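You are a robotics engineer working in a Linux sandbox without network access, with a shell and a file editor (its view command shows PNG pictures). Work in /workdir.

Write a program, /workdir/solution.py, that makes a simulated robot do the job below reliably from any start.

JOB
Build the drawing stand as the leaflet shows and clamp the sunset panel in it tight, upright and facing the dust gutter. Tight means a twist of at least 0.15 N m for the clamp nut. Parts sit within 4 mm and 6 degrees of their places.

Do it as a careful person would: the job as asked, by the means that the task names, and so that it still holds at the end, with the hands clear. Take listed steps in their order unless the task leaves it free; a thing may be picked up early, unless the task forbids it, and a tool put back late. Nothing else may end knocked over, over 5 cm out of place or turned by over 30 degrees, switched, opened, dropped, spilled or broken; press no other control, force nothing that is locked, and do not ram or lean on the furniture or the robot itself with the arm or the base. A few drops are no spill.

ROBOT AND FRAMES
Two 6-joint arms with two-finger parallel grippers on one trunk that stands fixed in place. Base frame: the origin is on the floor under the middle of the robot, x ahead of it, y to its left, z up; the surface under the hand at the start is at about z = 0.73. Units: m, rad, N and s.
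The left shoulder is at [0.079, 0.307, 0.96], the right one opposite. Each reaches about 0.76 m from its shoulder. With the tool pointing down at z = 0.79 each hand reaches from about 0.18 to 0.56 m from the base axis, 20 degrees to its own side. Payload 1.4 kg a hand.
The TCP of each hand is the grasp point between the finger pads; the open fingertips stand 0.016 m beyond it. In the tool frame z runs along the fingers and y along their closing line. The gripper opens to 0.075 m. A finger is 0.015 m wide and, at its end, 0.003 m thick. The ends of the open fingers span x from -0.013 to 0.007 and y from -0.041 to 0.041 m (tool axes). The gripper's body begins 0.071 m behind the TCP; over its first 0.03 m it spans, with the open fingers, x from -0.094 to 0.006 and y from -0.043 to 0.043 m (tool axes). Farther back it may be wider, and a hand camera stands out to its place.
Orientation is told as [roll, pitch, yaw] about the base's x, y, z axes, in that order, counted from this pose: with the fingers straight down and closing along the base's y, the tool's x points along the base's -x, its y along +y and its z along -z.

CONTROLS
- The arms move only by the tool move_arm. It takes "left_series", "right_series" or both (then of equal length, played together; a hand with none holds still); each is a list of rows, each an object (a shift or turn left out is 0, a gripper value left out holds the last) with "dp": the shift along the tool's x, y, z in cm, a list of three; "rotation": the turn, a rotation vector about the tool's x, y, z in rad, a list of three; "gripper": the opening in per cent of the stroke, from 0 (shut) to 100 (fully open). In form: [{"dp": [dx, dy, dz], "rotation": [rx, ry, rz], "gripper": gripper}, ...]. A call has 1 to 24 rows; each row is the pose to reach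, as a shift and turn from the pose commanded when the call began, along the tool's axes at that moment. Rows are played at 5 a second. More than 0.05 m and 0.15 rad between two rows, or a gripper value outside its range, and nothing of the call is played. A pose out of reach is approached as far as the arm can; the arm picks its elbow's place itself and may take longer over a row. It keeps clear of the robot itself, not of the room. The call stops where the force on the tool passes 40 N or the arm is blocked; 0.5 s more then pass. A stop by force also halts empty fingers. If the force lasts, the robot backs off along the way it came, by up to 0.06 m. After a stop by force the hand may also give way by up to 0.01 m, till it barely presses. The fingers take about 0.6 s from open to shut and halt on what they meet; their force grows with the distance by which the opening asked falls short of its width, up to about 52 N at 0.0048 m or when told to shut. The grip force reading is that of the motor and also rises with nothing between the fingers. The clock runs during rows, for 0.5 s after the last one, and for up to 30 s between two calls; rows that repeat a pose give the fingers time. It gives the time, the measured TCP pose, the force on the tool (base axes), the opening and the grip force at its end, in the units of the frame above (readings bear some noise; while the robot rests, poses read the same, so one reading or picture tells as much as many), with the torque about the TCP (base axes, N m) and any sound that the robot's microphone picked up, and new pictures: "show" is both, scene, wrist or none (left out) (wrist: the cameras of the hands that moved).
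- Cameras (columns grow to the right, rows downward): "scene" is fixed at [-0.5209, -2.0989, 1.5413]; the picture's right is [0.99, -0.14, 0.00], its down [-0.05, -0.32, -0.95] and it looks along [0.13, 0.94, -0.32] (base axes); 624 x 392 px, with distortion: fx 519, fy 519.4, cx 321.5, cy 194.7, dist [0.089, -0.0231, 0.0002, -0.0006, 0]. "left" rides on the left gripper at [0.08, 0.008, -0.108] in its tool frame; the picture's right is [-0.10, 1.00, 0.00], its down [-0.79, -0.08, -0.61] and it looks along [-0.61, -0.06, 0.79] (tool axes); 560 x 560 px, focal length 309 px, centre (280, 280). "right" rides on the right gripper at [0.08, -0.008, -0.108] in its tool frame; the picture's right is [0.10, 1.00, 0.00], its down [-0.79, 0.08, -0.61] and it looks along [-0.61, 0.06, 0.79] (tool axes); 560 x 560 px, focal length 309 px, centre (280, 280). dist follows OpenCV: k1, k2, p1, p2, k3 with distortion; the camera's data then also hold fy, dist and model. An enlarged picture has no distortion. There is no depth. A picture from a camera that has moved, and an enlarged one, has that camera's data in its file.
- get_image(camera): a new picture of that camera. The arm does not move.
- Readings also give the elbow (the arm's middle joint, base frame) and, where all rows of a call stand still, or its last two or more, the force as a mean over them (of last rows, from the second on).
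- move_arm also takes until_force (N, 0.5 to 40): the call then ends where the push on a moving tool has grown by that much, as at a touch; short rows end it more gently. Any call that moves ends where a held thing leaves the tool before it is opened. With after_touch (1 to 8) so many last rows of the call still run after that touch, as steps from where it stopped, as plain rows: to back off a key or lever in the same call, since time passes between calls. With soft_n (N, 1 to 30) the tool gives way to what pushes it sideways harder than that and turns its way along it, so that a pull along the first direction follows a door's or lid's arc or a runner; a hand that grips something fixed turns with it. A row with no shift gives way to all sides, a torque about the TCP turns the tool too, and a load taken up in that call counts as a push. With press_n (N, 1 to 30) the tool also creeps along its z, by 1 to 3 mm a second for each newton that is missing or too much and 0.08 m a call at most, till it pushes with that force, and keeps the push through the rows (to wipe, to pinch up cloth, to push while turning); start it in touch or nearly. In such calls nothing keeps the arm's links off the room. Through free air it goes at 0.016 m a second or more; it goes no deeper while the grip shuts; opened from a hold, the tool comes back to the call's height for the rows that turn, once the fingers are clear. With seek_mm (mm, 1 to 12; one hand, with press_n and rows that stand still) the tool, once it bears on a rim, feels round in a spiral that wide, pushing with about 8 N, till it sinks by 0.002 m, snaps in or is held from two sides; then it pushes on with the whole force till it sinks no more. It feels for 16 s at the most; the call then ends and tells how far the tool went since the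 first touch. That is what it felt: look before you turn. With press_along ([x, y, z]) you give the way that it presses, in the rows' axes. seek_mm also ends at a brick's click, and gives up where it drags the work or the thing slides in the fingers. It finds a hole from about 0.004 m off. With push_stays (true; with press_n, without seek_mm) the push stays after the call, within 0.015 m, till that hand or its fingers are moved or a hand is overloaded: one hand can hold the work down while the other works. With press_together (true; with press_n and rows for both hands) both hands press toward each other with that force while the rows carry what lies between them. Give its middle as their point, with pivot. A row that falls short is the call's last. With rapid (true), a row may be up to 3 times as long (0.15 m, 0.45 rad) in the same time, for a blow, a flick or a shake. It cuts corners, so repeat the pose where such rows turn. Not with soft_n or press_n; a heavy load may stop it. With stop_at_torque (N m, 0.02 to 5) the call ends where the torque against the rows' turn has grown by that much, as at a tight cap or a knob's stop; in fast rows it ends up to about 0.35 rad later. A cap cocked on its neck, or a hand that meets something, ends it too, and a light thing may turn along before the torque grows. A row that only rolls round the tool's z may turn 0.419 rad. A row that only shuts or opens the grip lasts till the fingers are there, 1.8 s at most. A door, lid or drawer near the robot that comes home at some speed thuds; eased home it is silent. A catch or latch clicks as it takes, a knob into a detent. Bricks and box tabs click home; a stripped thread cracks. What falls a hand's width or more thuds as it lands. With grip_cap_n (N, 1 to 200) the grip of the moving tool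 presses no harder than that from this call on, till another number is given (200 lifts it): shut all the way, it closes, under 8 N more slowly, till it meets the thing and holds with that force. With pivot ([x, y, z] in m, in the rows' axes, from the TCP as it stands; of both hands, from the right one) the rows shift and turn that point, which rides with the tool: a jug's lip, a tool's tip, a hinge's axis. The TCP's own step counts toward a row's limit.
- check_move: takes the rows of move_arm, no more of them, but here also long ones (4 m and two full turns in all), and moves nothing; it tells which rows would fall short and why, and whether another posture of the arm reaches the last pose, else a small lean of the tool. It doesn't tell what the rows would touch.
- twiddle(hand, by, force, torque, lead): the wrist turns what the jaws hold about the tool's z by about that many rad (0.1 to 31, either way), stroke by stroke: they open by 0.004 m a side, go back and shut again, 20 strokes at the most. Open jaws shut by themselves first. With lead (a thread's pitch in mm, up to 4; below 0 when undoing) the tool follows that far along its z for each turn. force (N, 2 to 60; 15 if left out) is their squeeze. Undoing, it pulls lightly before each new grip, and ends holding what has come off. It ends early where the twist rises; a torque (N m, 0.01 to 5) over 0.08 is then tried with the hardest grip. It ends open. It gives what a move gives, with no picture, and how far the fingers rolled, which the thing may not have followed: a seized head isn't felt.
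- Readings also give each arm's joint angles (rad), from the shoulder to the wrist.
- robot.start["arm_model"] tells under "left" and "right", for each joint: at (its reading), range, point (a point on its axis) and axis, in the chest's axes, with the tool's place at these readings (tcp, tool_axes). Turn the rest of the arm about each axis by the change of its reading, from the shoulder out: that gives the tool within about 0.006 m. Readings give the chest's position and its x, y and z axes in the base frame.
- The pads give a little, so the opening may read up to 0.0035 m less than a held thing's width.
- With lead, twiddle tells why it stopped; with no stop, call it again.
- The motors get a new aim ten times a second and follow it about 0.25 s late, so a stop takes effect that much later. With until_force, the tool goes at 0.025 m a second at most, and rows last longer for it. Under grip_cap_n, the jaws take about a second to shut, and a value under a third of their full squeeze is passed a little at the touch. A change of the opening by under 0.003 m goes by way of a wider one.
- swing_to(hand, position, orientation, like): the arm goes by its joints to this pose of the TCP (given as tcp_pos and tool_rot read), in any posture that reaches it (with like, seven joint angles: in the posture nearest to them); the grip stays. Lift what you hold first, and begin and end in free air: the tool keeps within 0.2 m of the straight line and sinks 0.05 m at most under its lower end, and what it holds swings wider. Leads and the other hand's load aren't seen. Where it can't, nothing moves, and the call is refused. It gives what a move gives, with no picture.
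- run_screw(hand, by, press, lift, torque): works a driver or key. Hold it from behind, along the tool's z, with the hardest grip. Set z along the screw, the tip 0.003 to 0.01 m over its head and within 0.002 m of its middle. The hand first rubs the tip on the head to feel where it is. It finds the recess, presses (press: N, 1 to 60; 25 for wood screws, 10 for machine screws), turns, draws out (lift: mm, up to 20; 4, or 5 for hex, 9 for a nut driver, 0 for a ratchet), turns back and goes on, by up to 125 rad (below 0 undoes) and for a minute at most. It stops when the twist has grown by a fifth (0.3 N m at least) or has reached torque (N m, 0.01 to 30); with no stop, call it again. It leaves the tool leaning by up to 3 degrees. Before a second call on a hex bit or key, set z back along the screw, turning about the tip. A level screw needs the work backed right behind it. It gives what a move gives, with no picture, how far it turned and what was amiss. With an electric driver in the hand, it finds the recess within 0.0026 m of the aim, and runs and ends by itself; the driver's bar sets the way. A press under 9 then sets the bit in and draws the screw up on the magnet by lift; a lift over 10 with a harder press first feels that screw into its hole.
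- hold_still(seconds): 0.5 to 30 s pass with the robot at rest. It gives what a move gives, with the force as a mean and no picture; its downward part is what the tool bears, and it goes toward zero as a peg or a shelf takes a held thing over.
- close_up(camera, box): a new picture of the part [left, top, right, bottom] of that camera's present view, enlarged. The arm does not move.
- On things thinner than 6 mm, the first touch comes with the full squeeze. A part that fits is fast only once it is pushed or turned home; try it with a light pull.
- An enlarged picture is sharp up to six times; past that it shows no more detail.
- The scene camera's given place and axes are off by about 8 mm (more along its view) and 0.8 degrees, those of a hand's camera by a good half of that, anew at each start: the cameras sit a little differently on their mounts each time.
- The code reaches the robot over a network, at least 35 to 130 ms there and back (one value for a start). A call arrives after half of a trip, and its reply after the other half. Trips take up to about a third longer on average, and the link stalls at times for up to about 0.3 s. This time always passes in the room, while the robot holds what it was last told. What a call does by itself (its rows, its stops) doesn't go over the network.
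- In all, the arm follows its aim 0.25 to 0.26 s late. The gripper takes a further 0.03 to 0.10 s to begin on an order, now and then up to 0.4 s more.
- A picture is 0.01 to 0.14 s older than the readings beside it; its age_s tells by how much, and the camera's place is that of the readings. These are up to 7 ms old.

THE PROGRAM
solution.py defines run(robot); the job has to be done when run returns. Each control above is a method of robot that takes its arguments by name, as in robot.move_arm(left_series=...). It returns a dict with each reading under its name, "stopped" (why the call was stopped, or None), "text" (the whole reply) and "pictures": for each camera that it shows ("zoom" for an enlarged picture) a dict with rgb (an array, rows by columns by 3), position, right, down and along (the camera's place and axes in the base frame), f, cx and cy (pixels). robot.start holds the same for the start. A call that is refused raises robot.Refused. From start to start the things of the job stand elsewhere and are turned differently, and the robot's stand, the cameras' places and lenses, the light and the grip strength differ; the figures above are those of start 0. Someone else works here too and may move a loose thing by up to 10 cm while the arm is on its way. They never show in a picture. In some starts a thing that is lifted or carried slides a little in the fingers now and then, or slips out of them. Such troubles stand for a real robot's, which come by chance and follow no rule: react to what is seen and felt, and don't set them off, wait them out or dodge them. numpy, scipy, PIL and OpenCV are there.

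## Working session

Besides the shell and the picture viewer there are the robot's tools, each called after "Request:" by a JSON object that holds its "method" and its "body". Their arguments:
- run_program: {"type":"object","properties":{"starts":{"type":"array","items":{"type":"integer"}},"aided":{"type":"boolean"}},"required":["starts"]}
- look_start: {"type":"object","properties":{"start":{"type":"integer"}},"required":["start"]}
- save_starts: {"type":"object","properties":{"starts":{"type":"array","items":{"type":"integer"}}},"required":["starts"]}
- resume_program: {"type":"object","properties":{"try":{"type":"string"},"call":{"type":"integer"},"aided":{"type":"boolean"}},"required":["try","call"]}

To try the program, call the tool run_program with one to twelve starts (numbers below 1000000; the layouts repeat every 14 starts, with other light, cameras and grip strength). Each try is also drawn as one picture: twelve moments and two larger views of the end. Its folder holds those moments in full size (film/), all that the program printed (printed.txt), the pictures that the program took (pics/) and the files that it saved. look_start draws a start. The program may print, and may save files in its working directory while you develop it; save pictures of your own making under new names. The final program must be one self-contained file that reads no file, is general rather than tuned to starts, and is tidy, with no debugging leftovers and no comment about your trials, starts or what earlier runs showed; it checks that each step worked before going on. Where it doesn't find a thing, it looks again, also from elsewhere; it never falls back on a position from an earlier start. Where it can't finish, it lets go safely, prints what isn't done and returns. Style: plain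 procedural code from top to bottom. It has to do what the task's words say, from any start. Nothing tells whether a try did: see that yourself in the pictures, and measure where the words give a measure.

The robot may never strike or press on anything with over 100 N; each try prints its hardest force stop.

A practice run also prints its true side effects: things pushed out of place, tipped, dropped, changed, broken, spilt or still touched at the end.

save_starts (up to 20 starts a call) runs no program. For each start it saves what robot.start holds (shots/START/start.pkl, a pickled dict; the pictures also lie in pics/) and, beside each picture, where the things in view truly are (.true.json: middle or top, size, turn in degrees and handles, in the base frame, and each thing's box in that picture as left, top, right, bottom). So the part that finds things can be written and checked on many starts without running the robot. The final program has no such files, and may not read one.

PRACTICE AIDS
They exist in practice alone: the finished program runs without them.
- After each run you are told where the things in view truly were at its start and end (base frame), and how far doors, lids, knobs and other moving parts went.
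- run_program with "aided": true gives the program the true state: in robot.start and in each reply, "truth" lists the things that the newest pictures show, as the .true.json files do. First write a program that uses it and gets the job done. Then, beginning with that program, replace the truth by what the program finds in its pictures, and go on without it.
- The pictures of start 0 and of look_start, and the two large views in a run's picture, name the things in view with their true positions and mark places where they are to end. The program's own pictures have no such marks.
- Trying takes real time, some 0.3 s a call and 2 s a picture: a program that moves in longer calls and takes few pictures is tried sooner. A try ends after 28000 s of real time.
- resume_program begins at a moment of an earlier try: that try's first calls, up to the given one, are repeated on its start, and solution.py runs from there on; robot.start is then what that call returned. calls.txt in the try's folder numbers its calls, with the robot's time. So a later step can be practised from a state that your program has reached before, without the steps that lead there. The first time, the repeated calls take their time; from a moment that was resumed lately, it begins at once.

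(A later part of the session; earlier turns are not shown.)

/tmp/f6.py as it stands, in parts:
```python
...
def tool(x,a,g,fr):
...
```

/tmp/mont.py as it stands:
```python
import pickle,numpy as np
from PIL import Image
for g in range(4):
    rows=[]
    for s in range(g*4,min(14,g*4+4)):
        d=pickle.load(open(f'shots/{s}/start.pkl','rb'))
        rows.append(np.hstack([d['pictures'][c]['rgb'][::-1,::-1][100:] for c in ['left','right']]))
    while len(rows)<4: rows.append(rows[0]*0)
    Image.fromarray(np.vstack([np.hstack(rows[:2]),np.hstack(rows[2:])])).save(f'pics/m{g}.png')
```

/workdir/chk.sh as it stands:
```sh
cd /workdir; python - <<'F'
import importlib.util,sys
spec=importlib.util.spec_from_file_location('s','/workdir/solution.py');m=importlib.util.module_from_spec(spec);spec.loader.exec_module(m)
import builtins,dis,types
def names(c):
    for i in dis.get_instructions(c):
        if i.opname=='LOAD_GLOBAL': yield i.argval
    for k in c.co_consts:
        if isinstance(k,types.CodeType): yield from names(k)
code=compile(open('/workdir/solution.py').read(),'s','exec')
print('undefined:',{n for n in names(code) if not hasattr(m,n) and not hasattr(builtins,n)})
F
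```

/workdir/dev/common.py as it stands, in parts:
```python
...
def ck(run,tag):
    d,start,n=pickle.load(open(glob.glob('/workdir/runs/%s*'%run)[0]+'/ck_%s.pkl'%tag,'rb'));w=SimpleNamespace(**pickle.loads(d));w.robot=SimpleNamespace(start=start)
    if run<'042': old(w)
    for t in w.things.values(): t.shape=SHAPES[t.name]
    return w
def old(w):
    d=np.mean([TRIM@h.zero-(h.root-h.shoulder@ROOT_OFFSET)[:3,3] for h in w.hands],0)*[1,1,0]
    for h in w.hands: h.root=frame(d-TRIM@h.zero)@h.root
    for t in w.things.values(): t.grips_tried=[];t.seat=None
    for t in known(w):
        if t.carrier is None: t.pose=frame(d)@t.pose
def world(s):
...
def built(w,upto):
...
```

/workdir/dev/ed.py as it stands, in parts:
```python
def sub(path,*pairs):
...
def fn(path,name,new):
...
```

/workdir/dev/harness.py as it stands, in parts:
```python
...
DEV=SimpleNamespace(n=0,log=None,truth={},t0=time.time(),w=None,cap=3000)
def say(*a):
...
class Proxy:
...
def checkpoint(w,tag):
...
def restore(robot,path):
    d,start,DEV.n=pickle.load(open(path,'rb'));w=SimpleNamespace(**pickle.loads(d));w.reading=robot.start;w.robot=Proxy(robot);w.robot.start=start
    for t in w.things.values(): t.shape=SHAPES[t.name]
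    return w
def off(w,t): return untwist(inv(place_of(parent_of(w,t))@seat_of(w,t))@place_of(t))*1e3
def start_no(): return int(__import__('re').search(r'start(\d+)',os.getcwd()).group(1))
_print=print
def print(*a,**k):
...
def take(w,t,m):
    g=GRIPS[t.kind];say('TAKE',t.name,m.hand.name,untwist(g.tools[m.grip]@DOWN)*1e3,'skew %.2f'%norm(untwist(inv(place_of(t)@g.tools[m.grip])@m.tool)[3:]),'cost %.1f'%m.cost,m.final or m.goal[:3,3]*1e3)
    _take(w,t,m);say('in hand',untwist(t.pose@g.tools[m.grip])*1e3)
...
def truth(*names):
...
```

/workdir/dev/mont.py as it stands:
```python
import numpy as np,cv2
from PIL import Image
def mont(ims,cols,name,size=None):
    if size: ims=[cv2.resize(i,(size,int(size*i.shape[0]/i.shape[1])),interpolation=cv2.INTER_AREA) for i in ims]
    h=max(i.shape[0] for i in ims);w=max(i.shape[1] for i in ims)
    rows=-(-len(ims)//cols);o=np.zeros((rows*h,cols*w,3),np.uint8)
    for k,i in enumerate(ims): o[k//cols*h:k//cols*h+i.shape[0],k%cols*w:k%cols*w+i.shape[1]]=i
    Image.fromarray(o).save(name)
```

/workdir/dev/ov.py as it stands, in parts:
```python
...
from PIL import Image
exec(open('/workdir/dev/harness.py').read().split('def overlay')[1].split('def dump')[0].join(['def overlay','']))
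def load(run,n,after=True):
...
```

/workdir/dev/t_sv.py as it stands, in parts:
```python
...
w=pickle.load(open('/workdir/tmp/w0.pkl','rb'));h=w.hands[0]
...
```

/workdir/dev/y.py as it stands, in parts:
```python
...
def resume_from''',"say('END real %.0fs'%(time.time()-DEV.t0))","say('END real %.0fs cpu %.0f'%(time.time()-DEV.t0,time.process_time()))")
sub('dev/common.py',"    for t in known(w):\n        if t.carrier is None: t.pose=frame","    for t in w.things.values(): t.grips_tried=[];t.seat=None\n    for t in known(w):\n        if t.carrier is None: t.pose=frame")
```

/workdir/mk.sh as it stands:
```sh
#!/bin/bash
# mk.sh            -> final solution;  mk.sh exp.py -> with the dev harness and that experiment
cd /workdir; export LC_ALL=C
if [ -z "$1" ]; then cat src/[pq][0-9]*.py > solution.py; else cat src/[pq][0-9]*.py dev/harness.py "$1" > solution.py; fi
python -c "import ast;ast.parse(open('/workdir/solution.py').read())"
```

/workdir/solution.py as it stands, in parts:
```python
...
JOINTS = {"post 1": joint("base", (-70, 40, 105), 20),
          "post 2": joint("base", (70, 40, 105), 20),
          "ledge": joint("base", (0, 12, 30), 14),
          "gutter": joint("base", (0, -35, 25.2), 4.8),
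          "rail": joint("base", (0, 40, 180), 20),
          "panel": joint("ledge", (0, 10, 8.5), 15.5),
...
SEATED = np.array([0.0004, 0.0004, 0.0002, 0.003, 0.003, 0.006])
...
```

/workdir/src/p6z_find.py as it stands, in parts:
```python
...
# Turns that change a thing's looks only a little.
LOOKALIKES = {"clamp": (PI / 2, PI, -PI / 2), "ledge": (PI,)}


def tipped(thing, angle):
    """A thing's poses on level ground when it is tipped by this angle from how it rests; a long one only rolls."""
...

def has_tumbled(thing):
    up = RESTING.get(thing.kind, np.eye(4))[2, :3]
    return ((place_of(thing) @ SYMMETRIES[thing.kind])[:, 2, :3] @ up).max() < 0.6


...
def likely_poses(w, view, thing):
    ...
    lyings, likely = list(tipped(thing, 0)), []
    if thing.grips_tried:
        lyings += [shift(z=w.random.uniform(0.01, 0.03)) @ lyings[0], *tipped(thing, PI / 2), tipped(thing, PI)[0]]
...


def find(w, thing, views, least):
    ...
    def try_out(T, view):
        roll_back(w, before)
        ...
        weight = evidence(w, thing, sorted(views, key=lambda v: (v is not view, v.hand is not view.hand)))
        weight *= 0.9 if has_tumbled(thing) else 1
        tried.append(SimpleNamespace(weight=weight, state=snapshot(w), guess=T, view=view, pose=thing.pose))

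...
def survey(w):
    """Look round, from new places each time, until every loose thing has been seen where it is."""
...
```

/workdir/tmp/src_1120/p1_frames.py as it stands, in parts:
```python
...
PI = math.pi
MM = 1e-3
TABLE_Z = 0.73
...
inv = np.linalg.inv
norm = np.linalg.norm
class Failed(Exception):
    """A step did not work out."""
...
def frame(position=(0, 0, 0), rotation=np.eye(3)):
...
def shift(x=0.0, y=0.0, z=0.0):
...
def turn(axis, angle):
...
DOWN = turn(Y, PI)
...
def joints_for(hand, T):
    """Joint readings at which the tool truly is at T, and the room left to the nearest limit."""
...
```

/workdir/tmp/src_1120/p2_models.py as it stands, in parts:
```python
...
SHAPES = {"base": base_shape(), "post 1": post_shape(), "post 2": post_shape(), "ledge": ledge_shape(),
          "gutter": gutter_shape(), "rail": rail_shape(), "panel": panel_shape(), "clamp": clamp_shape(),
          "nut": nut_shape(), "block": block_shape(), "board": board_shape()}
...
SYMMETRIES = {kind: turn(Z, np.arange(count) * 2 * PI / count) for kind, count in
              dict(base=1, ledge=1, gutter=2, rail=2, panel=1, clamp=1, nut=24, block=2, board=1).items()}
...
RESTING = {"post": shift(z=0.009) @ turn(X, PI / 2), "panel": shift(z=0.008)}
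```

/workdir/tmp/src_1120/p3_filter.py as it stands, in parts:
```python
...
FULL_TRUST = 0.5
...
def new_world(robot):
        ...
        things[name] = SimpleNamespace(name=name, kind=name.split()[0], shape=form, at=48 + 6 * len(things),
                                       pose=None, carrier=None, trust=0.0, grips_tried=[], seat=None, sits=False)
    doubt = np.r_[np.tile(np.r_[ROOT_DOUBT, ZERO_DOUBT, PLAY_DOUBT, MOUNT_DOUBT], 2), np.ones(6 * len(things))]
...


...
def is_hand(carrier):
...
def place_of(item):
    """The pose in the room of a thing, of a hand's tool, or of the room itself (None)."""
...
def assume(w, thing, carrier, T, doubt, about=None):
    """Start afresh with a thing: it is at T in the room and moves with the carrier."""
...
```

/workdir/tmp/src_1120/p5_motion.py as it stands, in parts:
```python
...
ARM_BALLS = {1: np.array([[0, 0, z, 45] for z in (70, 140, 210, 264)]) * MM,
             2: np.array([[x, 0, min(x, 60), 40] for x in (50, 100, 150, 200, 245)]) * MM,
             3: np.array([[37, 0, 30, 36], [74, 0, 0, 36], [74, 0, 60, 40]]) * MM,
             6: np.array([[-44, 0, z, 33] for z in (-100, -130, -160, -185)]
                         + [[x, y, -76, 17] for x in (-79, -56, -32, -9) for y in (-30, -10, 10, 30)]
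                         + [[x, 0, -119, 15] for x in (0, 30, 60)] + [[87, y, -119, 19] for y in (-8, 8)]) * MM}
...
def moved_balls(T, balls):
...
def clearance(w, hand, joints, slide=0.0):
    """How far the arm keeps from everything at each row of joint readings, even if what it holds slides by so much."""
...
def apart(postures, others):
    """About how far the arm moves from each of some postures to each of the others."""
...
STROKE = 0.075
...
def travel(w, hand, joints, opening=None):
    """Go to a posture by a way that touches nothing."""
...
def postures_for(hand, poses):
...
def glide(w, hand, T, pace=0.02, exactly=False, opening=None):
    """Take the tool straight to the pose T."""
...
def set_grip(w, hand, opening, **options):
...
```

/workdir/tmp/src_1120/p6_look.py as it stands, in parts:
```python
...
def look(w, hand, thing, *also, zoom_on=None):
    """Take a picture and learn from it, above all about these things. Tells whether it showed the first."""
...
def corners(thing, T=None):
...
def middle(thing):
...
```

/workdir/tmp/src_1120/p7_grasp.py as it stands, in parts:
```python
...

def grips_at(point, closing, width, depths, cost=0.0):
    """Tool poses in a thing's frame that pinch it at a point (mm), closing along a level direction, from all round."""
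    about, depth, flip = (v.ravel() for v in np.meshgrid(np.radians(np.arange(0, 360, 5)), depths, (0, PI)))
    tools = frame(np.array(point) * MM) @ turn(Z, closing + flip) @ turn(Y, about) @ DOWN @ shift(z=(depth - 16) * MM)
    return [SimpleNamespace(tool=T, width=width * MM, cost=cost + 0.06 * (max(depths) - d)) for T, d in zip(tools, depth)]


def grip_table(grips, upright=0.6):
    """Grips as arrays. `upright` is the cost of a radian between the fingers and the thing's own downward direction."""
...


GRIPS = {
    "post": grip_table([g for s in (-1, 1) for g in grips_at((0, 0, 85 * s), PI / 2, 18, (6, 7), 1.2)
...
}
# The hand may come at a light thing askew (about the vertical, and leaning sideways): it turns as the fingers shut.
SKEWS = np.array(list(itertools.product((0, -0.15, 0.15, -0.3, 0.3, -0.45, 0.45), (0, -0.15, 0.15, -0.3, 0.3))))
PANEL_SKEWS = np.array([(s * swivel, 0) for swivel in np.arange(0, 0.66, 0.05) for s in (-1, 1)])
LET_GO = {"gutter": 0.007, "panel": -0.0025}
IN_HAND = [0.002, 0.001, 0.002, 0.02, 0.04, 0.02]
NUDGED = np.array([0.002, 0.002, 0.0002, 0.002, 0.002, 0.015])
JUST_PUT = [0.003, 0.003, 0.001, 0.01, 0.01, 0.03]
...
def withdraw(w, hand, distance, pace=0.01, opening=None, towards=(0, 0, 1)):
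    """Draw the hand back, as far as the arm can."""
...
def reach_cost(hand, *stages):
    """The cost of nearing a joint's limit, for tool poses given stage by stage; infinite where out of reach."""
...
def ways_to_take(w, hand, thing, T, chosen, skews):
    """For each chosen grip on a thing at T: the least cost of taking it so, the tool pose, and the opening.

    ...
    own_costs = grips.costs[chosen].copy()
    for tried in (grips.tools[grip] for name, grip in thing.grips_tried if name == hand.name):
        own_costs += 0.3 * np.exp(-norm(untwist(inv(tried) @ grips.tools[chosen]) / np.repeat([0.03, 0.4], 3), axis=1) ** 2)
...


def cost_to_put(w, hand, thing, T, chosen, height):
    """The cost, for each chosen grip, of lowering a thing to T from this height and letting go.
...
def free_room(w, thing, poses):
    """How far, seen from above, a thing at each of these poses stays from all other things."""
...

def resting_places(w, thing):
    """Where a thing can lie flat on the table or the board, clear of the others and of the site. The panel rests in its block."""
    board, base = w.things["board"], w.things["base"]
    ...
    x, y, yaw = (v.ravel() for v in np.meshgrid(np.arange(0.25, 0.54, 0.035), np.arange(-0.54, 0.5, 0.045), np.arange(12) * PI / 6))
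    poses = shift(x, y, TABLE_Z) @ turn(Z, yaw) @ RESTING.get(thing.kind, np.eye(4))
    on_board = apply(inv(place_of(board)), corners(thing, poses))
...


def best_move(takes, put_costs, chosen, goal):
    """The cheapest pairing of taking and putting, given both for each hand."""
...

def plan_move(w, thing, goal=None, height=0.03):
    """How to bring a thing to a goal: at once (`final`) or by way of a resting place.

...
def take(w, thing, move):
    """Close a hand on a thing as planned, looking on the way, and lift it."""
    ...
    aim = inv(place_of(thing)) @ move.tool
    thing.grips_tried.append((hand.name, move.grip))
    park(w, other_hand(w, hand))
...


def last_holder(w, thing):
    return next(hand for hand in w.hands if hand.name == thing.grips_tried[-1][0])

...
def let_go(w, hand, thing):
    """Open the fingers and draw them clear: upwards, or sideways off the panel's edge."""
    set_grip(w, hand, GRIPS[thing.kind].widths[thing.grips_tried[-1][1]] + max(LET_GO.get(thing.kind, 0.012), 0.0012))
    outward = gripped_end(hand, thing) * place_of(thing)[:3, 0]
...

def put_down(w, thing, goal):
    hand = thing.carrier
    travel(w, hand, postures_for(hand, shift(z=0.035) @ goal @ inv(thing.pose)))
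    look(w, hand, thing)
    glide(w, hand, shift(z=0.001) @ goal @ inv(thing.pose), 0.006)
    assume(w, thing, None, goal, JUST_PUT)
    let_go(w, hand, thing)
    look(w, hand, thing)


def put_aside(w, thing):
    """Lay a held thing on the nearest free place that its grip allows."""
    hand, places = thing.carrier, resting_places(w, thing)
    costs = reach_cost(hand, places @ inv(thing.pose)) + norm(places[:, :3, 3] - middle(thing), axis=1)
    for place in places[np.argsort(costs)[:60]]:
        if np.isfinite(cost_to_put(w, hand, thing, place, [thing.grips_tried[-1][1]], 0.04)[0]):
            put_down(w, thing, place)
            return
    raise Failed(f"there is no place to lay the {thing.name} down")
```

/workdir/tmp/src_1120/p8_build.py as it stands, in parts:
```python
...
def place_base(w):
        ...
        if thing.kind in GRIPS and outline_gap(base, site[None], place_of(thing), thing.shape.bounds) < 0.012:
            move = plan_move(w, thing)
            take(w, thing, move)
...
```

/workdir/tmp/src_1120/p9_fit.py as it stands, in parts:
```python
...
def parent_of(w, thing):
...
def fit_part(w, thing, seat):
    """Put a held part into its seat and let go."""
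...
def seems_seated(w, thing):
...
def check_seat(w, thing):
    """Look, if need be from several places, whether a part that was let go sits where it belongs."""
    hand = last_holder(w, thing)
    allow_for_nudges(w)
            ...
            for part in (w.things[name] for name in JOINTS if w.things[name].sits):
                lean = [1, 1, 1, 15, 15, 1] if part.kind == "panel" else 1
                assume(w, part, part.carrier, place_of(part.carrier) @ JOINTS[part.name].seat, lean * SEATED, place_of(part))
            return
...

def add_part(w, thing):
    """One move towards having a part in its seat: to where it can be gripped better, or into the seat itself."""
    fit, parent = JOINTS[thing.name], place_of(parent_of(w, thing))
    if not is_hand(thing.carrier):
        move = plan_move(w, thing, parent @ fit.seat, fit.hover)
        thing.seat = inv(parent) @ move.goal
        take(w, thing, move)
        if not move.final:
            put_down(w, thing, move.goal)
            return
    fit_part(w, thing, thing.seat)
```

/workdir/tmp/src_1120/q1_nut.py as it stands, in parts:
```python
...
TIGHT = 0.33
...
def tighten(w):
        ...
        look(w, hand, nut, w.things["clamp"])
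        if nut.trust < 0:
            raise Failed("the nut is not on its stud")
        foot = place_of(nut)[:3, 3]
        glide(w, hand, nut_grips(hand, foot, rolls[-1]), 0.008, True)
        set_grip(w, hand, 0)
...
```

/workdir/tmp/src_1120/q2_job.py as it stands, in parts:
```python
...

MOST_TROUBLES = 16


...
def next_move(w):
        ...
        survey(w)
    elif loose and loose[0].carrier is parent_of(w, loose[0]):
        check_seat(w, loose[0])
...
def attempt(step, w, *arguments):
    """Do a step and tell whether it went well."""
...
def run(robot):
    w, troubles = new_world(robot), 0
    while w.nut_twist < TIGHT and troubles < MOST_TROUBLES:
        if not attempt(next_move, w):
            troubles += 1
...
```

```bash
cd /workdir/dev; python - <<'E'
from ed import *
sub('p3','grips_tried=[], seat=None, sits=False','moves=[], sits=False')
s=open('/workdir/src/p6z_find.py').read().replace('grips_tried','moves');open('/workdir/src/p6z_find.py','w').write(s)
fn('p6z','has_tumbled','''
def lean_of(thing):
    """How far a thing is tipped from how it rests."""
    up = RESTING.get(thing.kind, np.eye(4))[2, :3]
    return math.acos(np.clip(((place_of(thing) @ SYMMETRIES[thing.kind])[:, 2, :3] @ up).max(), -1, 1))
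''')
sub('p6z','weight *= 0.9 if has_tumbled(thing) else 1','weight *= 0.9 if lean_of(thing) > TUMBLED else 1',
 '''LOOKALIKES = {"clamp": (PI / 2, PI, -PI / 2), "ledge": (PI,)}
''','''LOOKALIKES = {"clamp": (PI / 2, PI, -PI / 2), "ledge": (PI,)}
TUMBLED = 0.95
''')
fn('p7','grips_at','''
def grips_at(point, closing, width, depths, cost=0.0):
    """Tool poses in a thing's frame that pinch it at a point (mm) from all round, closing along the y axis of `closing`."""
    about, depth, flip = (v.ravel() for v in np.meshgrid(np.radians(np.arange(0, 360, 5)), depths, (0, PI)))
    tools = frame(np.array(point) * MM) @ closing @ turn(Z, flip) @ turn(Y, about) @ DOWN @ shift(z=(depth - 16) * MM)
    return [SimpleNamespace(tool=T, width=width * MM, cost=cost + 0.06 * (max(depths) - d)) for T, d in zip(tools, depth)]
''')
fn('p7','grip_table','''
def grip_table(fitting, fetching, upright=0.6):
    """Grips as arrays: those by which a part can be fitted, then those by which it can only be fetched or turned over.

    `upright` is the cost of a radian between the fingers and the part's own downward direction.
    """
    grips = fitting + fetching
    tools, fits = np.array([g.tool for g in grips]), np.arange(len(grips)) < len(fitting)
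    costs = [g.cost for g in grips] + np.where(fits, upright * np.arccos(np.clip(-tools[:, 2, 2], -1, 1)), 3.2)
    return SimpleNamespace(tools=tools, widths=np.array([g.width for g in grips]), costs=costs, fitting=np.flatnonzero(fits))
''')
s=open('/workdir/src/p7_grasp.py').read()
a=s.index('GRIPS = {');b=s.index('# The hand may come')
s=s[:a]+'''BY_X, BY_Y, BY_Z = turn(Z, PI / 2), np.eye(4), turn(X, PI / 2)
GRIPS = {
    "post": grip_table([g for s in (-1, 1) for g in grips_at((0, 0, 85 * s), BY_X, 18, (6, 7), 1.2)
                        + [g for z in (64, 45, 25) for g in grips_at((0, 0, z * s), BY_X, 26, (5, 7), z / 200)]],
                       [g for z in (-35, 0, 35) for g in grips_at((0, 0, z), BY_Y, 18, [2])], 0),
    "ledge": grip_table([g for x in (0, -15, 15, -30, 30, -44, 44) for g in grips_at((x, 0, 16), BY_Y, 36, (5, 10), abs(x) / 100)],
                        [g for x in (-35, 0, 35) for g in grips_at((x, 0, 12), BY_Z, 24, [0]) + grips_at((x, 0, 10), BY_Y, 36, [2])]),
    "gutter": grip_table([g for x in (0, -25, 25, -55, 55) for g in grips_at((x, 0, 14), BY_Y, 34, (4, 7), abs(x) / 60)],
                         [g for x in (-50, 0, 50) for g in grips_at((x, 0, 10), BY_Z, 20, [0]) + grips_at((x, 0, 7), BY_Y, 34, [2])]),
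    "rail": grip_table([g for x in (0, -20, 20, -40, 40) for g in grips_at((x, 0, 14), BY_Y, 22, (5, 10), abs(x) / 60)],
                       [g for a in range(6) for g in grips_at((0, 0, 38), turn(Z, a * PI / 6), 5, (5, 10))]
                       + [g for x in (-30, 30) for g in grips_at((x, 0, 11), BY_Z, 22, [2])]),
    "panel": grip_table([g for x in (-80, 80) for z in (55, 70, 85, 100) for g in grips_at((x, 0, z), BY_Y, 6, (5, 8))], [], 0),
    "clamp": grip_table([g for y in (0, -12, 12) for g in grips_at((0, y, 17), BY_X, 50, (6, 10), abs(y) / 40)]
                        + [g for x in (0, -12, 12) for g in grips_at((x, 0, 15), BY_Y, 53, (6, 10), abs(x) / 40)],
                        grips_at((0, 0, 10), BY_Y, 53, [3])),
    "nut": grip_table([g for a in range(12) for g in grips_at((0, 0, 9), turn(Z, a * PI / 12), 27, (4, 6))],
                      [g for a in range(6) for g in grips_at((0, 0, 6), turn(Z, a * PI / 6), 27, [2])]),
}
'''+s[b:]
open('/workdir/src/p7_grasp.py','w').write(s)
sub('p7','''LET_GO = {''','''# A part that is let go at the smaller of these leans falls onto its underside, at the larger ones onto its side.
LEANS = (0, 0.45, 0.75, PI / 2, 1.8, 2.0)
LET_GO = {''',
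'grips.tools[grip] for name, grip in thing.grips_tried if name == hand.name','grips.tools[move.grip] for move in thing.moves if move.hand is hand',
'thing.grips_tried.append((hand.name, move.grip))','thing.moves.append(move)',
'widths[thing.grips_tried[-1][1]]','widths[thing.moves[-1].grip]',
'''def resting_places(w, thing):
    """Where a thing can lie flat on the table or the board, clear of the others and of the site. The panel rests in its block."""''',
'''def resting_places(w, thing, lying):
    """Where a thing can lie like this on the table or the board, clear of the others and of the site. The panel rests in its block."""''',
'poses = shift(x, y, TABLE_Z) @ turn(Z, yaw) @ RESTING.get(thing.kind, np.eye(4))','poses = shift(x, y, TABLE_Z) @ turn(Z, yaw) @ lying')
fn('p7','last_holder','')
fn('p7','plan_move','''
def all_takes(w, thing):
    skews = PANEL_SKEWS if thing.kind == "panel" else SKEWS
    return [(hand, ways_to_take(w, hand, thing, place_of(thing), slice(None), skews)) for hand in w.hands]


def ways_to_lay(thing):
    """How a thing may hang over level ground when it is let go, the most upright first."""
    return [shift(z=0.006 * bool(lean)) @ lying for lean in LEANS for lying in tipped(thing, lean)]


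def plan_stop(w, thing, takes, lying, near, final_costs):
    """The best move that lays a thing down like this near a pose, counting the cost, by hand and grip, of fitting it from there."""
    grips, places, best = GRIPS[thing.kind], resting_places(w, thing, lying), SimpleNamespace(cost=np.inf)
    balls = moved_balls(lying @ grips.tools, ARM_BALLS[6])
    take_costs = [np.where((balls[..., 2] - balls[..., 3]).min(1) > 0, ways.costs, np.inf) for _, ways in takes]
    takeable, onward = ([np.argsort(c)[:min(count, np.isfinite(c).sum())] for c in costs]
                        for count, costs in ((40, take_costs), (30, final_costs + grips.costs)))

    def rough(choices, costs):
        by_hand = [reach_cost(hand, places[:, None] @ grips.tools[k[::3]]) + c[k[::3]]
                   for hand, k, c in zip(w.hands, choices, costs)]
        return np.concatenate(by_hand, 1).min(1, initial=20)

    distance = norm(places[:, :2, 3] - near[:2, 3], axis=1)
    guess = distance + 2 * rough(takeable, take_costs) + rough(onward, final_costs + grips.costs)
    for k in np.argsort(guess + w.random.random(len(guess)) * 0.3)[:25]:
        costs = [cost_to_put(w, hand, thing, places[k], indices, 0.04) for hand, indices in zip(w.hands, takeable)]
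        move = best_move(takes, costs, takeable, places[k])
        later = [ways_to_take(w, hand, thing, places[k], indices, SKEWS[:1]).costs + costs[indices]
                 for hand, indices, costs in zip(w.hands, onward, final_costs)]
        move.cost, move.seat = move.cost + 1.5 + distance[k] + np.concatenate(later).min(initial=20), None
        best = min(best, move, key=lambda m: m.cost)
    return best


def plan_aside(w, thing):
    """A move that lays a thing on a free place, the right way up or as nearly so as a hand can turn it."""
    takes, no_fitting = all_takes(w, thing), np.full((2, len(GRIPS[thing.kind].costs)), np.inf)
    for lying in ways_to_lay(thing):
        move = plan_stop(w, thing, takes, lying, place_of(thing), no_fitting)
        if np.isfinite(move.cost):
            return move
    raise Failed(f"no hand can take the {thing.name} where it lies")


def plan_move(w, thing, parent, fit):
    """How to bring a thing to its seat on a parent at this pose: at once, or by way of a resting place (`seat` is None)."""
    grips, takes, goal = GRIPS[thing.kind], all_takes(w, thing), parent @ fit.seat
    best, final_costs = SimpleNamespace(cost=np.inf, goal=goal), np.full((2, len(grips.costs)), np.inf)
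    for symmetry in SYMMETRIES[thing.kind]:
        costs = [cost_to_put(w, hand, thing, goal @ symmetry, grips.fitting, fit.hover) for hand in w.hands]
        final_costs[:, grips.fitting] = np.minimum(final_costs[:, grips.fitting], costs)
        best = min(best, best_move(takes, costs, [grips.fitting] * 2, goal @ symmetry), key=lambda move: move.cost)
    best.seat = inv(parent) @ best.goal
    if best.cost > 2.5 and thing.kind != "panel":
        best = min(best, plan_stop(w, thing, takes, tipped(thing, 0)[0], goal, final_costs), key=lambda move: move.cost)
    if not np.isfinite(best.cost):
        raise Failed(f"no hand can bring the {thing.name} from where it is to the stand")
    return best
''')
fn('p7','put_down','''
def put_down(w, thing, goal):
    """Lay a held thing down. One that is let go leaning has to be found anew."""
    hand = thing.carrier
    travel(w, hand, postures_for(hand, shift(z=0.035) @ goal @ inv(thing.pose)))
    look(w, hand, thing)
    glide(w, hand, shift(z=0.001) @ goal @ inv(thing.pose), 0.006)
    assume(w, thing, None, goal, JUST_PUT)
    thing.trust *= 1 if lean_of(thing) < 0.3 else -1
    let_go(w, hand, thing)
    if thing.trust > 0:
        look(w, hand, thing)
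''')
fn('p7','put_aside','''
def put_aside(w, thing):
    """Lay a held thing on the nearest free place that its grip allows."""
    hand = thing.carrier
    for lying in ways_to_lay(thing):
        places = resting_places(w, thing, lying)
        costs = reach_cost(hand, places @ inv(thing.pose)) + norm(places[:, :3, 3] - middle(thing), axis=1)
        for place in places[np.argsort(costs)[:60]]:
            if np.isfinite(cost_to_put(w, hand, thing, place, [thing.moves[-1].grip], 0.04)[0]):
                put_down(w, thing, place)
                return
    raise Failed(f"there is no place to lay the {thing.name} down")
''')
sub('p8','move = plan_move(w, thing)','move = plan_aside(w, thing)')
sub('p9','hand = last_holder(w, thing)','hand = thing.moves[-1].hand',
'''                assume(w, part, part.carrier, place_of(part.carrier) @ JOINTS[part.name].seat, lean * SEATED, place_of(part))''',
'''                assume(w, part, parent, place_of(parent) @ JOINTS[part.name].seat, lean * SEATED, place_of(part))''',
'''                lean = [1, 1, 1, 15, 15, 1] if part.kind == "panel" else 1''','''                parent, lean = parent_of(w, part), [1, 1, 1, 15, 15, 1] if part.kind == "panel" else 1''')
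fn('p9','add_part','''
def add_part(w, thing):
    """One move towards having a part in its seat: the right way up, to where it can be gripped better, or into the seat."""
    if not is_hand(thing.carrier):
        tumbled = lean_of(thing) > TUMBLED and np.ptp(corners(thing)[:, 2]) < 0.07
        take(w, thing, plan_aside(w, thing) if tumbled else plan_move(w, thing, place_of(parent_of(w, thing)), JOINTS[thing.name]))
    move = thing.moves[-1]
    if move.seat is None:
        put_down(w, thing, move.goal)
    else:
        fit_part(w, thing, move.seat)
''')
sub('q2','elif loose and loose[0].carrier is parent_of(w, loose[0]):','elif loose and not is_hand(loose[0].carrier) and seems_seated(w, loose[0]):')
sub('q1','''        if nut.trust < 0:
''','''        if nut.trust < 0:
            assume(w, nut, None, place_of(nut), JUST_PUT)
            nut.sits = False
''')
sub('dev/harness.py',"m.final or m.goal[:3,3]*1e3","m.seat is not None or m.goal[:3,3]*1e3",
"    for t in w.things.values(): t.shape=SHAPES[t.name]\n","""    for t in w.things.values():
        t.shape=SHAPES[t.name]
        if not hasattr(t,'moves'): t.moves=[SimpleNamespace(hand=w.hands[n=='right'],grip=g,seat=t.seat) for n,g in t.grips_tried]
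""")
sub('dev/common.py',"t.grips_tried=[];t.seat=None","t.moves=[]","""    if run<'042': old(w)
    for t in w.things.values(): t.shape=SHAPES[t.name]
""","""    if run<'042': old(w)
    for t in w.things.values():
        t.shape=SHAPES[t.name]
        if not hasattr(t,'moves'): t.moves=[SimpleNamespace(hand=w.hands[n=='right'],grip=g,seat=t.seat) for n,g in t.grips_tried]
""")
E
cd ..; ./mk.sh dev/e1.py; ./chk.sh; cat dev/t_plan3.py dev/t_sv.py dev/t_sv2.py dev/ov.py
```

```text
undefined: set()
from common import *
import re
np.set_printoptions(precision=1)
for d in sorted(glob.glob('/workdir/runs/%s*'%sys.argv[1])):
    log=open(d+'/dev.txt').read()
    for n,name,rest in re.findall(r'^(\d+) TAKE (post \d|\w+) (.*)',log,re.M):
        if name not in sys.argv[2:] or not glob.glob(d+'/ck_%s.pkl'%n): continue
        w=ck(d.split('/')[-1],n);t=w.things[name];fit=JOINTS[name]
        if loose_parts(w)[0] is not t: continue
        for p in w.things.values():
            if p.sits: p.pose=JOINTS[p.name].seat
        m=plan_move(w,t,place_of(parent_of(w,t))@fit.seat,fit.hover)
        print(d[-7:],n,name,m.hand.name,'%.1f'%m.cost,m.final,'| was',rest[:5],rest[rest.index('cost'):],end=' ')
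        if name=='panel':
            T=m.goal@GRIPS['panel'].tools[m.grip];e=np.sign(GRIPS['panel'].tools[m.grip][0,3])
            B=backed_off(T,.04,e*m.goal[:3,0]);fb=apply(inv(m.goal)@B,finger_balls(.007)[:,:3]);print('room %.2f'%reach(m.hand,B)[2],'finger x',abs(fb[fb[:,2]<.163,0]).min()*1e3,end='')
        print()
from common import *
w=pickle.load(open('/workdir/tmp/w0.pkl','rb'));h=w.hands[0]
for a in [(-.7,-.15,-.05,1.42,0,-.5),(-.55,.4,-.75,1.42,.15,-.4),(.2,.35,-.7,1.42,0,.1),(.3,-.2,.15,1.42,0,0),(-.3,.35,-.15,1.25,-.15,1.3),(-.35,.3,.1,.7,-.7,.7),(.35,-.35,.2,1.25,0,0)]:
    T=chain(h.shoulder,np.array(a))[6];C=T@h.given_mount
    def hit(u,v):
        d=C[:3,:3]@[(u-280)/309,(v-280)/309,1];return (C[:3,3]+d*(.74-C[2,3])/d[2])[:2]
    print(a,T[:3,3],C[:3,3],hit(0,0),hit(560,0),hit(0,235),hit(560,235),hit(280,130))
from common import *
s=int(sys.argv[1]);start,log=survey(s)
ims=[cv2.resize(p['rgb'],(400,400),interpolation=cv2.INTER_AREA) for h,r,p in log]
from PIL import Image
Image.fromarray(np.vstack([np.hstack(ims[k:k+4]) for k in range(0,12,4)])).save('/workdir/tmp/a.png');print(len(log))
# ov.py RUN n1 n2 ... [-c cols] [-s size] [-raw]: overlays of pictures
from common import *
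from PIL import Image
exec(open('/workdir/dev/harness.py').read().split('def overlay')[1].split('def dump')[0].join(['def overlay','']))
def load(run,n,after=True):
    d=glob.glob('/workdir/runs/%s*'%run)[0]
    b,a,h,p=pickle.load(open(d+'/ov/%03d.pkl'%n,'rb'));w=SimpleNamespace(**pickle.loads(a if after else b))
    for t in w.things.values(): t.shape=SHAPES[t.name]
    w.robot=SimpleNamespace(start={'pictures':{k:dict(f=309,cx=280,cy=280,rgb=np.zeros((560,560,3))) for k in('left','right')}})
    fs=[f for f in glob.glob(d+'/pics/*.json') if np.allclose(json.load(open(f)).get('position',0),p['position'],atol=2e-4) and abs(json.load(open(f))['f']-p['f'])<.2]
    p['rgb']=np.array(Image.open([f for f in sorted(fs) if np.array(Image.open(f.replace('.json','.png')).convert('RGB'))[::40,::40].sum()==p.get('sum')][0].replace('.json','.png')).convert('RGB'))
    return w,new_view(w,w.hands[h=='right'],p)
if __name__=='__main__':
    a=sys.argv[2:];o={'-c':2,'-s':800}
    raw='-raw' in a
    if raw:a.remove('-raw')
    for k in o:
        if k in a: i=a.index(k);o[k]=int(a[i+1]);del a[i:i+2]
    ims=[]
    for n in a:
        w,v=load(sys.argv[1],int(n));im=cv2.resize(v.picture['rgb'],None,fx=2,fy=2,interpolation=cv2.INTER_CUBIC) if raw else overlay(w,v)
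        cv2.putText(im,n,(10,40),0,1.3,(255,0,0),3);ims.append(im)
    mont(ims,o['-c'],'/workdir/tmp/a.png',o['-s'])
```

```bash
cd /workdir/dev; export OMP_NUM_THREADS=1
sed -i 's/m=plan_move(w,t,place_of(parent_of(w,t))@fit.seat,fit.hover)/m=plan_move(w,t,place_of(parent_of(w,t)),fit)/; s/m.final/m.seat is not None/' t_plan3.py
python - <<'E'
from ed import *
sub('dev/ov.py',"    for t in w.things.values(): t.shape=SHAPES[t.name]\n","""    for t in w.things.values():
        t.shape=SHAPES[t.name]
        if not hasattr(t,'moves'): t.moves=[SimpleNamespace(hand=w.hands[n=='right'],grip=g,seat=None) for n,g in getattr(t,'grips_tried',[])]
""")
E
cat > t_tum.py <<'E'
from common import *
rng=np.random.default_rng(int(sys.argv[1]))
for name in sys.argv[2:]:
  for ang in (PI/2,PI):
    w=built(world(int(sys.argv[1])),name);t=w.things[name]
    for k,ly in enumerate(tipped(t,ang)[:4 if ang<2 else 1]):
        P=resting_places(w,t,ly);P=P[(P[:,0,3]<.48)&(abs(P[:,1,3])<.4)];t.pose=rng.choice(P);t0=time.time()
        if lean_of(t)<TUMBLED: continue
        p0=t.pose
        try:
            m=plan_aside(w,t);t.pose=m.goal
            print(name,'%.1f'%ang,k,p0[:2,3],m.hand.name,'cost %.1f'%(m.cost-20),'lean %.2f'%lean_of(t),'w',GRIPS[t.kind].widths[m.grip],'toolz',m.tool[2,1:3],(m.goal@GRIPS[t.kind].tools[m.grip])[2,1:3],'%.0fs'%(time.time()-t0),flush=True)
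        except Failed as e: print(name,ang,k,p0[:2,3],e,'%.0fs'%(time.time()-t0),flush=True)
E
(timeout 550 python t_plan3.py 047 "post 1" "post 2" ledge gutter rail clamp nut > ../tmp/o1 2>&1 &) ; timeout 550 python t_tum.py 3 "post 1" ledge gutter rail clamp nut; cat ../tmp/o1
```

```text
post 1 1.6 0 [0.4  0.18] left cost 4.8 lean 0.45 w 0.018000000000000002 toolz [ 0. -1.] [ 0.9  -0.43] 4s
post 1 1.6 1 [ 0.43 -0.4 ] right cost 4.7 lean 0.45 w 0.018000000000000002 toolz [ 0. -1.] [ 0.9  -0.43] 2s
ledge 1.6 0 [ 0.36 -0.36] right cost 4.7 lean 0.45 w 0.024 toolz [-0. -1.] [-0.9  -0.43] 2s
ledge 1.6 1 [ 0.32 -0.36] right cost 4.7 lean 0.45 w 0.024 toolz [ 0.   -0.98] [-0.9  -0.43] 5s
ledge 3.1 0 [0.32 0.22] right cost 4.8 lean 2.00 w 0.036000000000000004 toolz [ 0.   -0.91] [-0.91 -0.38] 7s
gutter 1.6 0 [0.39 0.31] left cost 4.8 lean 0.45 w 0.02 toolz [-0.   -0.94] [-0.9  -0.41] 3s
gutter 1.6 1 [0.32 0.22] left cost 4.7 lean 0.45 w 0.02 toolz [ 0. -1.] [-0.9  -0.43] 4s
gutter 3.1 0 [ 0.29 -0.36] right cost 4.7 lean 2.00 w 0.034 toolz [-0.   -0.98] [-0.91 -0.41] 4s
rail 1.6 0 [ 0.32 -0.36] right cost 6.3 lean 0.00 w 0.005 toolz [ 0.11 -0.76] [ 0.   -0.64] 5s
rail 1.6 1 [0.29 0.13] left cost 8.6 lean 0.00 w 0.005 toolz [-0.67 -0.49] [ 0.   -0.64] 5s
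rail 3.1 0 [0.29 0.18] left cost 6.7 lean 0.45 w 0.022 toolz [-0.96 -0.3 ] [ 0.9  -0.39] 4s
clamp 1.6 0 [0.29 0.22] left cost 2.4 lean 0.00 w 0.05 toolz [-0.   -0.77] [ 0.   -0.64] 1s
clamp 1.6 1 [0.39 0.13] left cost 2.6 lean 0.00 w 0.05 toolz [ 0.   -0.57] [ 0.   -0.82] 1s
clamp 1.6 2 [ 0.39 -0.27] right cost 2.1 lean 0.00 w 0.053 toolz [ 0.   -0.71] [ 0.   -0.71] 1s
clamp 1.6 3 [ 0.29 -0.32] right cost 4.1 lean 0.75 w 0.053 toolz [ 0.15 -0.99] [ 0.   -0.62] 3s
clamp 3.1 0 [0.25 0.27] left cost 4.8 lean 1.57 w 0.053 toolz [ 0.   -0.82] [ 0.   -0.57] 6s
nut 1.6 0 [0.25 0.27] left cost 3.1 lean 1.57 w 0.027 toolz [ 0.   -0.91] [ 0.   -0.91] 7s
nut 1.6 1 [ 0.29 -0.36] right cost 3.7 lean 0.00 w 0.027 toolz [-0.   -0.77] [ 0.   -0.64] 3s
nut 1.6 2 [ 0.46 -0.36] right cost 3.5 lean 0.45 w 0.027 toolz [ 0.26 -0.84] [-0.42 -0.55] 2s
nut 1.6 3 [0.25 0.13] left cost 2.5 lean 0.00 w 0.027 toolz [-0.   -0.77] [ 0.   -0.64] 2s
nut 3.1 0 [0.39 0.09] left cost 6.6 lean 1.57 w 0.027 toolz [-0.12 -0.81] [-0.   -0.57] 9s
start40 63 post 1 right 1.3 True | was right cost 1.3 True 
start40 97 post 2 right 0.8 True | was right cost 0.8 True 
start40 130 ledge left 4.0 True | was left  cost 3.8 True 
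start40 162 gutter left 1.0 True | was left  cost 1.0 True 
start40 200 rail right 5.8 False | was right cost 6.2 [ 495. -180.  739.] 
start40 217 rail right 0.1 True | was right cost 0.0 True 
start40 285 clamp left 0.3 True | was left  cost 0.3 True 
start40 318 nut right 0.1 True | was right cost 0.1 True 
start40 487 nut right 0.1 True | was right cost 0.1 True 
start41 81 post 1 right 0.9 True | was right cost 0.9 True 
start41 128 post 2 right 0.8 True | was right cost 0.7 True 
start41 160 ledge left 5.0 True | was left  cost 4.9 True 
start41 195 gutter left 0.1 True | was left  cost 0.0 True 
start41 238 rail right 1.0 True | was right cost 0.9 True 
start41 395 clamp left 2.4 False | was left  cost 2.4 [495.  45. 739.] 
start41 410 clamp left 0.3 True | was left  cost 0.3 True 
start41 443 nut right 0.1 True | was right cost 0.1 True 
start42 44 post 1 right 1.6 True | was right cost 1.6 True 
start42 95 post 2 right 0.8 True | was right cost 0.8 True 
start42 137 ledge left 5.8 False | was left  cost 5.8 [285. 180. 730.] 
start42 153 ledge right 3.9 True | was right cost 3.9 True 
start42 188 gutter left 0.2 True | was left  cost 0.1 True 
start42 223 rail right 1.0 True | was right cost 1.0 True 
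start42 318 clamp left 0.7 True | was left  cost 0.7 True 
start42 370 nut right 0.2 True | was right cost 0.2 True 
start48 45 post 1 right 1.3 True | was right cost 1.3 True 
start48 80 post 2 right 1.2 True | was right cost 1.2 True 
start48 131 ledge right 4.9 True | was right cost 4.3 True 
start48 164 gutter left 0.0 True | was left  cost 0.0 True 
start48 197 rail right 0.4 True | was right cost 0.4 True 
start48 275 clamp left 0.3 True | was left  cost 0.3 True 
start48 583 nut right 1.3 True | was right cost 1.3 True 
```

```bash
cd /workdir/dev; cat > e6.py <<'E'
TN={'base':'stand base','rail':'head rail','ledge':'grooved ledge','gutter':'dust gutter','clamp':'panel clamp','nut':'clamp nut','post 1':'stand post','post 2':'stand post'}
def show(w,t):
    tt=DEV.truth.get(TN[t.name]);say('EST',t.name,middle(t)*1e3,'lean %.2f'%lean_of(t),'x',place_of(t)[:3,0],'z',place_of(t)[:3,2],'trust %.1f'%t.trust,'TRUE',tt and {k:tt[k] for k in('centre','yaw','tilt','foot_top_z')})
def experiment(robot):
    w=new_world(Proxy(robot));survey(w)
    for name,ang in {1:[('ledge',1.1),('nut',1.0),('post 1',1.1)],3:[('gutter',1.1),('clamp',1.1),('ledge',1.1)],4:[('rail',1.0),('nut',0.7),('gutter',1.1)],7:[('clamp',1.1),('post 2',1.1),('rail',0.6)]}[start_no()]:
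        t=w.things[name]
        try:
            m=plan_aside(w,t);take(w,t,m);h=m.hand
            best=None
            for ly in tipped(t,ang):
                P=resting_places(w,t,ly);P=P[(free_room(w,t,P)>.04)&(P[:,0,3]<.46)&(abs(P[:,1,3])<.4)]
                if not len(P): continue
                tools=shift(z=.03 if t.kind in('ledge','gutter','post') else .09)@P@inv(t.pose);q,room=joints_for(h,tools);ok=(room>.1)&(tools[:,2,2]<-.2)
                if ok.any():
                    q=q[ok];q=q[clearance(w,h,q)>.015]
                    if len(q): best=q[apart(h.joints,q).argmin()]
            if best is not None: travel(w,h,best)
            fall=corners(t)[:,2].min()-TABLE_Z;assume(w,t,None,shift(z=-fall)@place_of(t),NUDGED);t.trust=-FULL_TRUST
            set_grip(w,h,STROKE);withdraw(w,h,.05);say('DROPPED',name,best is not None)
            for k in range(3):
                checkpoint(w,'%d'%DEV.n)
                attempt(survey,w);show(w,t)
                if lean_of(t)<TUMBLED or k==2 or t.trust<0: break
                checkpoint(w,'%d'%DEV.n)
                m=plan_aside(w,t)
                if attempt(take,w,t,m): attempt(put_down,w,t,m.goal)
                attempt(empty_hands,w)
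        except Failed as e: print('FAILED',e);attempt(empty_hands,w)
        if time.time()-DEV.t0>1100: break
E
cd ..; python - <<'E'
import sys;sys.path.insert(0,'dev')
from ed import *
sub('q2','MOST_TROUBLES = 16\n','MOST_MOVES, MOST_TROUBLES = 80, 16\n','''    while w.nut_twist < TIGHT and troubles < MOST_TROUBLES:
        if not''','''    for _ in range(MOST_MOVES):
        if w.nut_twist >= TIGHT or troubles >= MOST_TROUBLES:
            break
        if not''')
E
./mk.sh dev/e6.py; ./chk.sh
```

```text
undefined: set()
```

Request:
{"method": "run_program", "body": {"starts": [1,3,4,7], "aided": true}}

```text
start 1: the program ran to its end; ended at 272 s after 139 calls; force stops 0; side effects: none; picture: runs/048_start1/film.png
truly, at the start (base frame, m): stand base middle [0.349, 0.023, 0.759], turned -19.0 degrees; stand post middle [0.417, -0.225, 0.748], turned -180.0 degrees; stand post middle [0.473, -0.225, 0.748], turned -180.0 degrees; head rail middle [0.26, -0.277, 0.753], turned 66.0 degrees; grooved ledge middle [0.457, 0.285, 0.751], turned -70.0 degrees; dust gutter middle [0.324, 0.285, 0.74], turned -67.0 degrees; sunset panel middle [0.609, -0.175, 0.829], turned -90.0 degrees; panel clamp middle [0.568, 0.24, 0.75], turned 57.0 degrees; clamp nut middle [0.622, -0.422, 0.737], turned 62.0 degrees; drawing board middle [0.632, 0.025, 0.734], turned -90.0 degrees; slotted block middle [0.607, -0.175, 0.753], turned -90.0 degrees
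truly, at the end (base frame, m): stand base middle [0.349, 0.023, 0.759], turned -19.0 degrees; stand post middle [0.417, -0.225, 0.748], turned -180.0 degrees; stand post middle [0.475, -0.225, 0.748], turned 180.0 degrees; head rail middle [0.26, -0.277, 0.753], turned 66.0 degrees; grooved ledge middle [0.456, 0.285, 0.751], turned -70.0 degrees; dust gutter middle [0.324, 0.285, 0.74], turned -67.0 degrees; sunset panel middle [0.609, -0.175, 0.829], turned -90.0 degrees; panel clamp middle [0.568, 0.24, 0.75], turned 57.0 degrees; clamp nut middle [0.441, 0.132, 0.746], turned 17.0 degrees; press nut middle [0.435, 0.45, 0.737], turned -90.0 degrees; rammer middle [0.502, 0.433, 0.756], turned -90.0 degrees; press nut middle [0.435, 0.52, 0.737], turned -90.0 degrees; rammer middle [0.502, 0.485, 0.756], turned -90.0 degrees; rammer middle [0.502, 0.537, 0.756], turned -90.0 degrees; rammer middle [0.548, 0.459, 0.756], turned -90.0 degrees; rammer holder middle [0.525, 0.485, 0.74], turned -90.0 degrees

start 3: the program ran to its end; ended at 396 s after 225 calls; force stops 0; side effects: none; picture: runs/048_start3/film.png
truly, at the start (base frame, m): stand base middle [0.423, 0.033, 0.76], turned 3.0 degrees; stand post middle [0.467, -0.175, 0.748], turned -180.0 degrees; stand post middle [0.523, -0.175, 0.748], turned -180.0 degrees; head rail middle [0.579, -0.175, 0.762], turned -90.0 degrees; grooved ledge middle [0.529, 0.35, 0.751], turned -102.0 degrees; dust gutter middle [0.259, 0.29, 0.74], turned -88.0 degrees; sunset panel middle [0.659, -0.125, 0.829], turned -90.0 degrees; panel clamp middle [0.644, 0.346, 0.75], turned -143.0 degrees; clamp nut middle [0.288, -0.126, 0.737], turned -16.0 degrees
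truly, at the end (base frame, m): stand base middle [0.423, 0.033, 0.76], turned 3.0 degrees; stand post middle [0.467, -0.175, 0.748], turned -180.0 degrees; stand post middle [0.523, -0.175, 0.748], turned -180.0 degrees; head rail middle [0.579, -0.175, 0.762], turned -90.0 degrees; grooved ledge middle [0.251, 0.36, 0.742], turned -121.0 degrees; dust gutter middle [0.321, 0.177, 0.74], turned 179.0 degrees; sunset panel middle [0.659, -0.125, 0.829], turned -90.0 degrees; panel clamp middle [0.36, 0.314, 0.741], turned -30.0 degrees; clamp nut middle [0.288, -0.126, 0.737], turned -16.0 degrees; press nut middle [0.485, 0.5, 0.737], turned -90.0 degrees; rammer middle [0.552, 0.483, 0.756], turned -90.0 degrees; press nut middle [0.485, 0.57, 0.737], turned -90.0 degrees; rammer middle [0.552, 0.535, 0.756], turned -90.0 degrees

start 4: the program ran to its end; ended at 324 s after 179 calls; force stops 0; side effects: none; picture: runs/048_start4/film.png
truly, at the start (base frame, m): stand base middle [0.354, 0.014, 0.76], turned -39.0 degrees; stand post middle [0.417, -0.238, 0.748], turned -178.0 degrees; stand post middle [0.473, -0.236, 0.748], turned -178.0 degrees; head rail middle [0.645, -0.397, 0.759], turned -38.0 degrees; grooved ledge middle [0.352, 0.265, 0.75], turned -50.0 degrees; dust gutter middle [0.474, 0.275, 0.749], turned -88.0 degrees; sunset panel middle [0.607, -0.18, 0.829], turned -88.0 degrees; panel clamp middle [0.552, 0.324, 0.75], turned 161.0 degrees; clamp nut middle [0.621, -0.024, 0.746], turned -118.0 degrees; slotted block middle [0.605, -0.18, 0.753], turned -88.0 degrees; drawing board middle [0.621, 0.021, 0.734], turned -88.0 degrees; drawing stand leaflet middle [0.75, 0.146, 0.872], turned -88.0 degrees
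truly, at the end (base frame, m): stand base middle [0.354, 0.014, 0.76], turned -39.0 degrees; stand post middle [0.417, -0.238, 0.748], turned -178.0 degrees; stand post middle [0.473, -0.236, 0.748], turned -178.0 degrees; head rail middle [0.631, -0.392, 0.759], turned -37.0 degrees; grooved ledge middle [0.352, 0.265, 0.75], turned -50.0 degrees; dust gutter middle [0.473, 0.275, 0.749], turned -88.0 degrees; sunset panel middle [0.607, -0.18, 0.829], turned -88.0 degrees; panel clamp middle [0.552, 0.324, 0.75], turned 161.0 degrees; clamp nut middle [0.355, -0.36, 0.737], turned 123.0 degrees; press nut middle [0.435, 0.5, 0.737], turned -90.0 degrees; rammer middle [0.502, 0.483, 0.756], turned -90.0 degrees; rammer middle [0.502, 0.535, 0.756], turned -90.0 degrees; press nut middle [0.435, 0.57, 0.737], turned -90.0 degrees; rammer middle [0.548, 0.509, 0.756], turned -90.0 degrees; rammer middle [0.502, 0.587, 0.756], turned -90.0 degrees; rammer holder middle [0.525, 0.535, 0.74], turned -90.0 degrees

start 7: the program ran to its end; ended at 589 s after 299 calls; force stops 0; side effects: none; picture: runs/048_start7/film.png
truly, at the start (base frame, m): stand base middle [0.351, 0.027, 0.759], turned 47.0 degrees; stand post middle [0.417, -0.225, 0.748], turned -180.0 degrees; stand post middle [0.473, -0.225, 0.748], turned -180.0 degrees; head rail middle [0.529, -0.225, 0.762], turned -90.0 degrees; grooved ledge middle [0.408, 0.335, 0.751], turned 102.0 degrees; dust gutter middle [0.563, 0.075, 0.749], turned -83.0 degrees; sunset panel middle [0.609, -0.175, 0.829], turned -90.0 degrees; panel clamp middle [0.509, 0.321, 0.75], turned -75.0 degrees; clamp nut middle [0.661, -0.395, 0.737], turned -137.0 degrees
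truly, at the end (base frame, m): stand base middle [0.351, 0.027, 0.759], turned 47.0 degrees; stand post middle [0.327, -0.437, 0.739], turned 80.0 degrees; stand post middle [0.473, -0.225, 0.748], turned -180.0 degrees; head rail middle [0.357, -0.346, 0.741], turned 179.0 degrees; grooved ledge middle [0.408, 0.335, 0.751], turned 103.0 degrees; dust gutter middle [0.563, 0.075, 0.749], turned -83.0 degrees; sunset panel middle [0.61, -0.175, 0.829], turned -90.0 degrees; panel clamp middle [0.251, -0.271, 0.755], turned 54.0 degrees; clamp nut middle [0.661, -0.395, 0.737], turned -137.0 degrees; press nut middle [0.435, 0.45, 0.737], turned -90.0 degrees; rammer middle [0.502, 0.433, 0.756], turned -90.0 degrees; press nut middle [0.435, 0.52, 0.737], turned -90.0 degrees; rammer middle [0.502, 0.485, 0.756], turned -90.0 degrees; rammer middle [0.502, 0.537, 0.756], turned -90.0 degrees; rammer middle [0.548, 0.459, 0.756], turned -90.0 degrees; rammer holder middle [0.525, 0.485, 0.74], turned -90.0 degrees
Trouble: the clamp slipped out of the fingers
Trouble: the rail slipped out of the fingers
```

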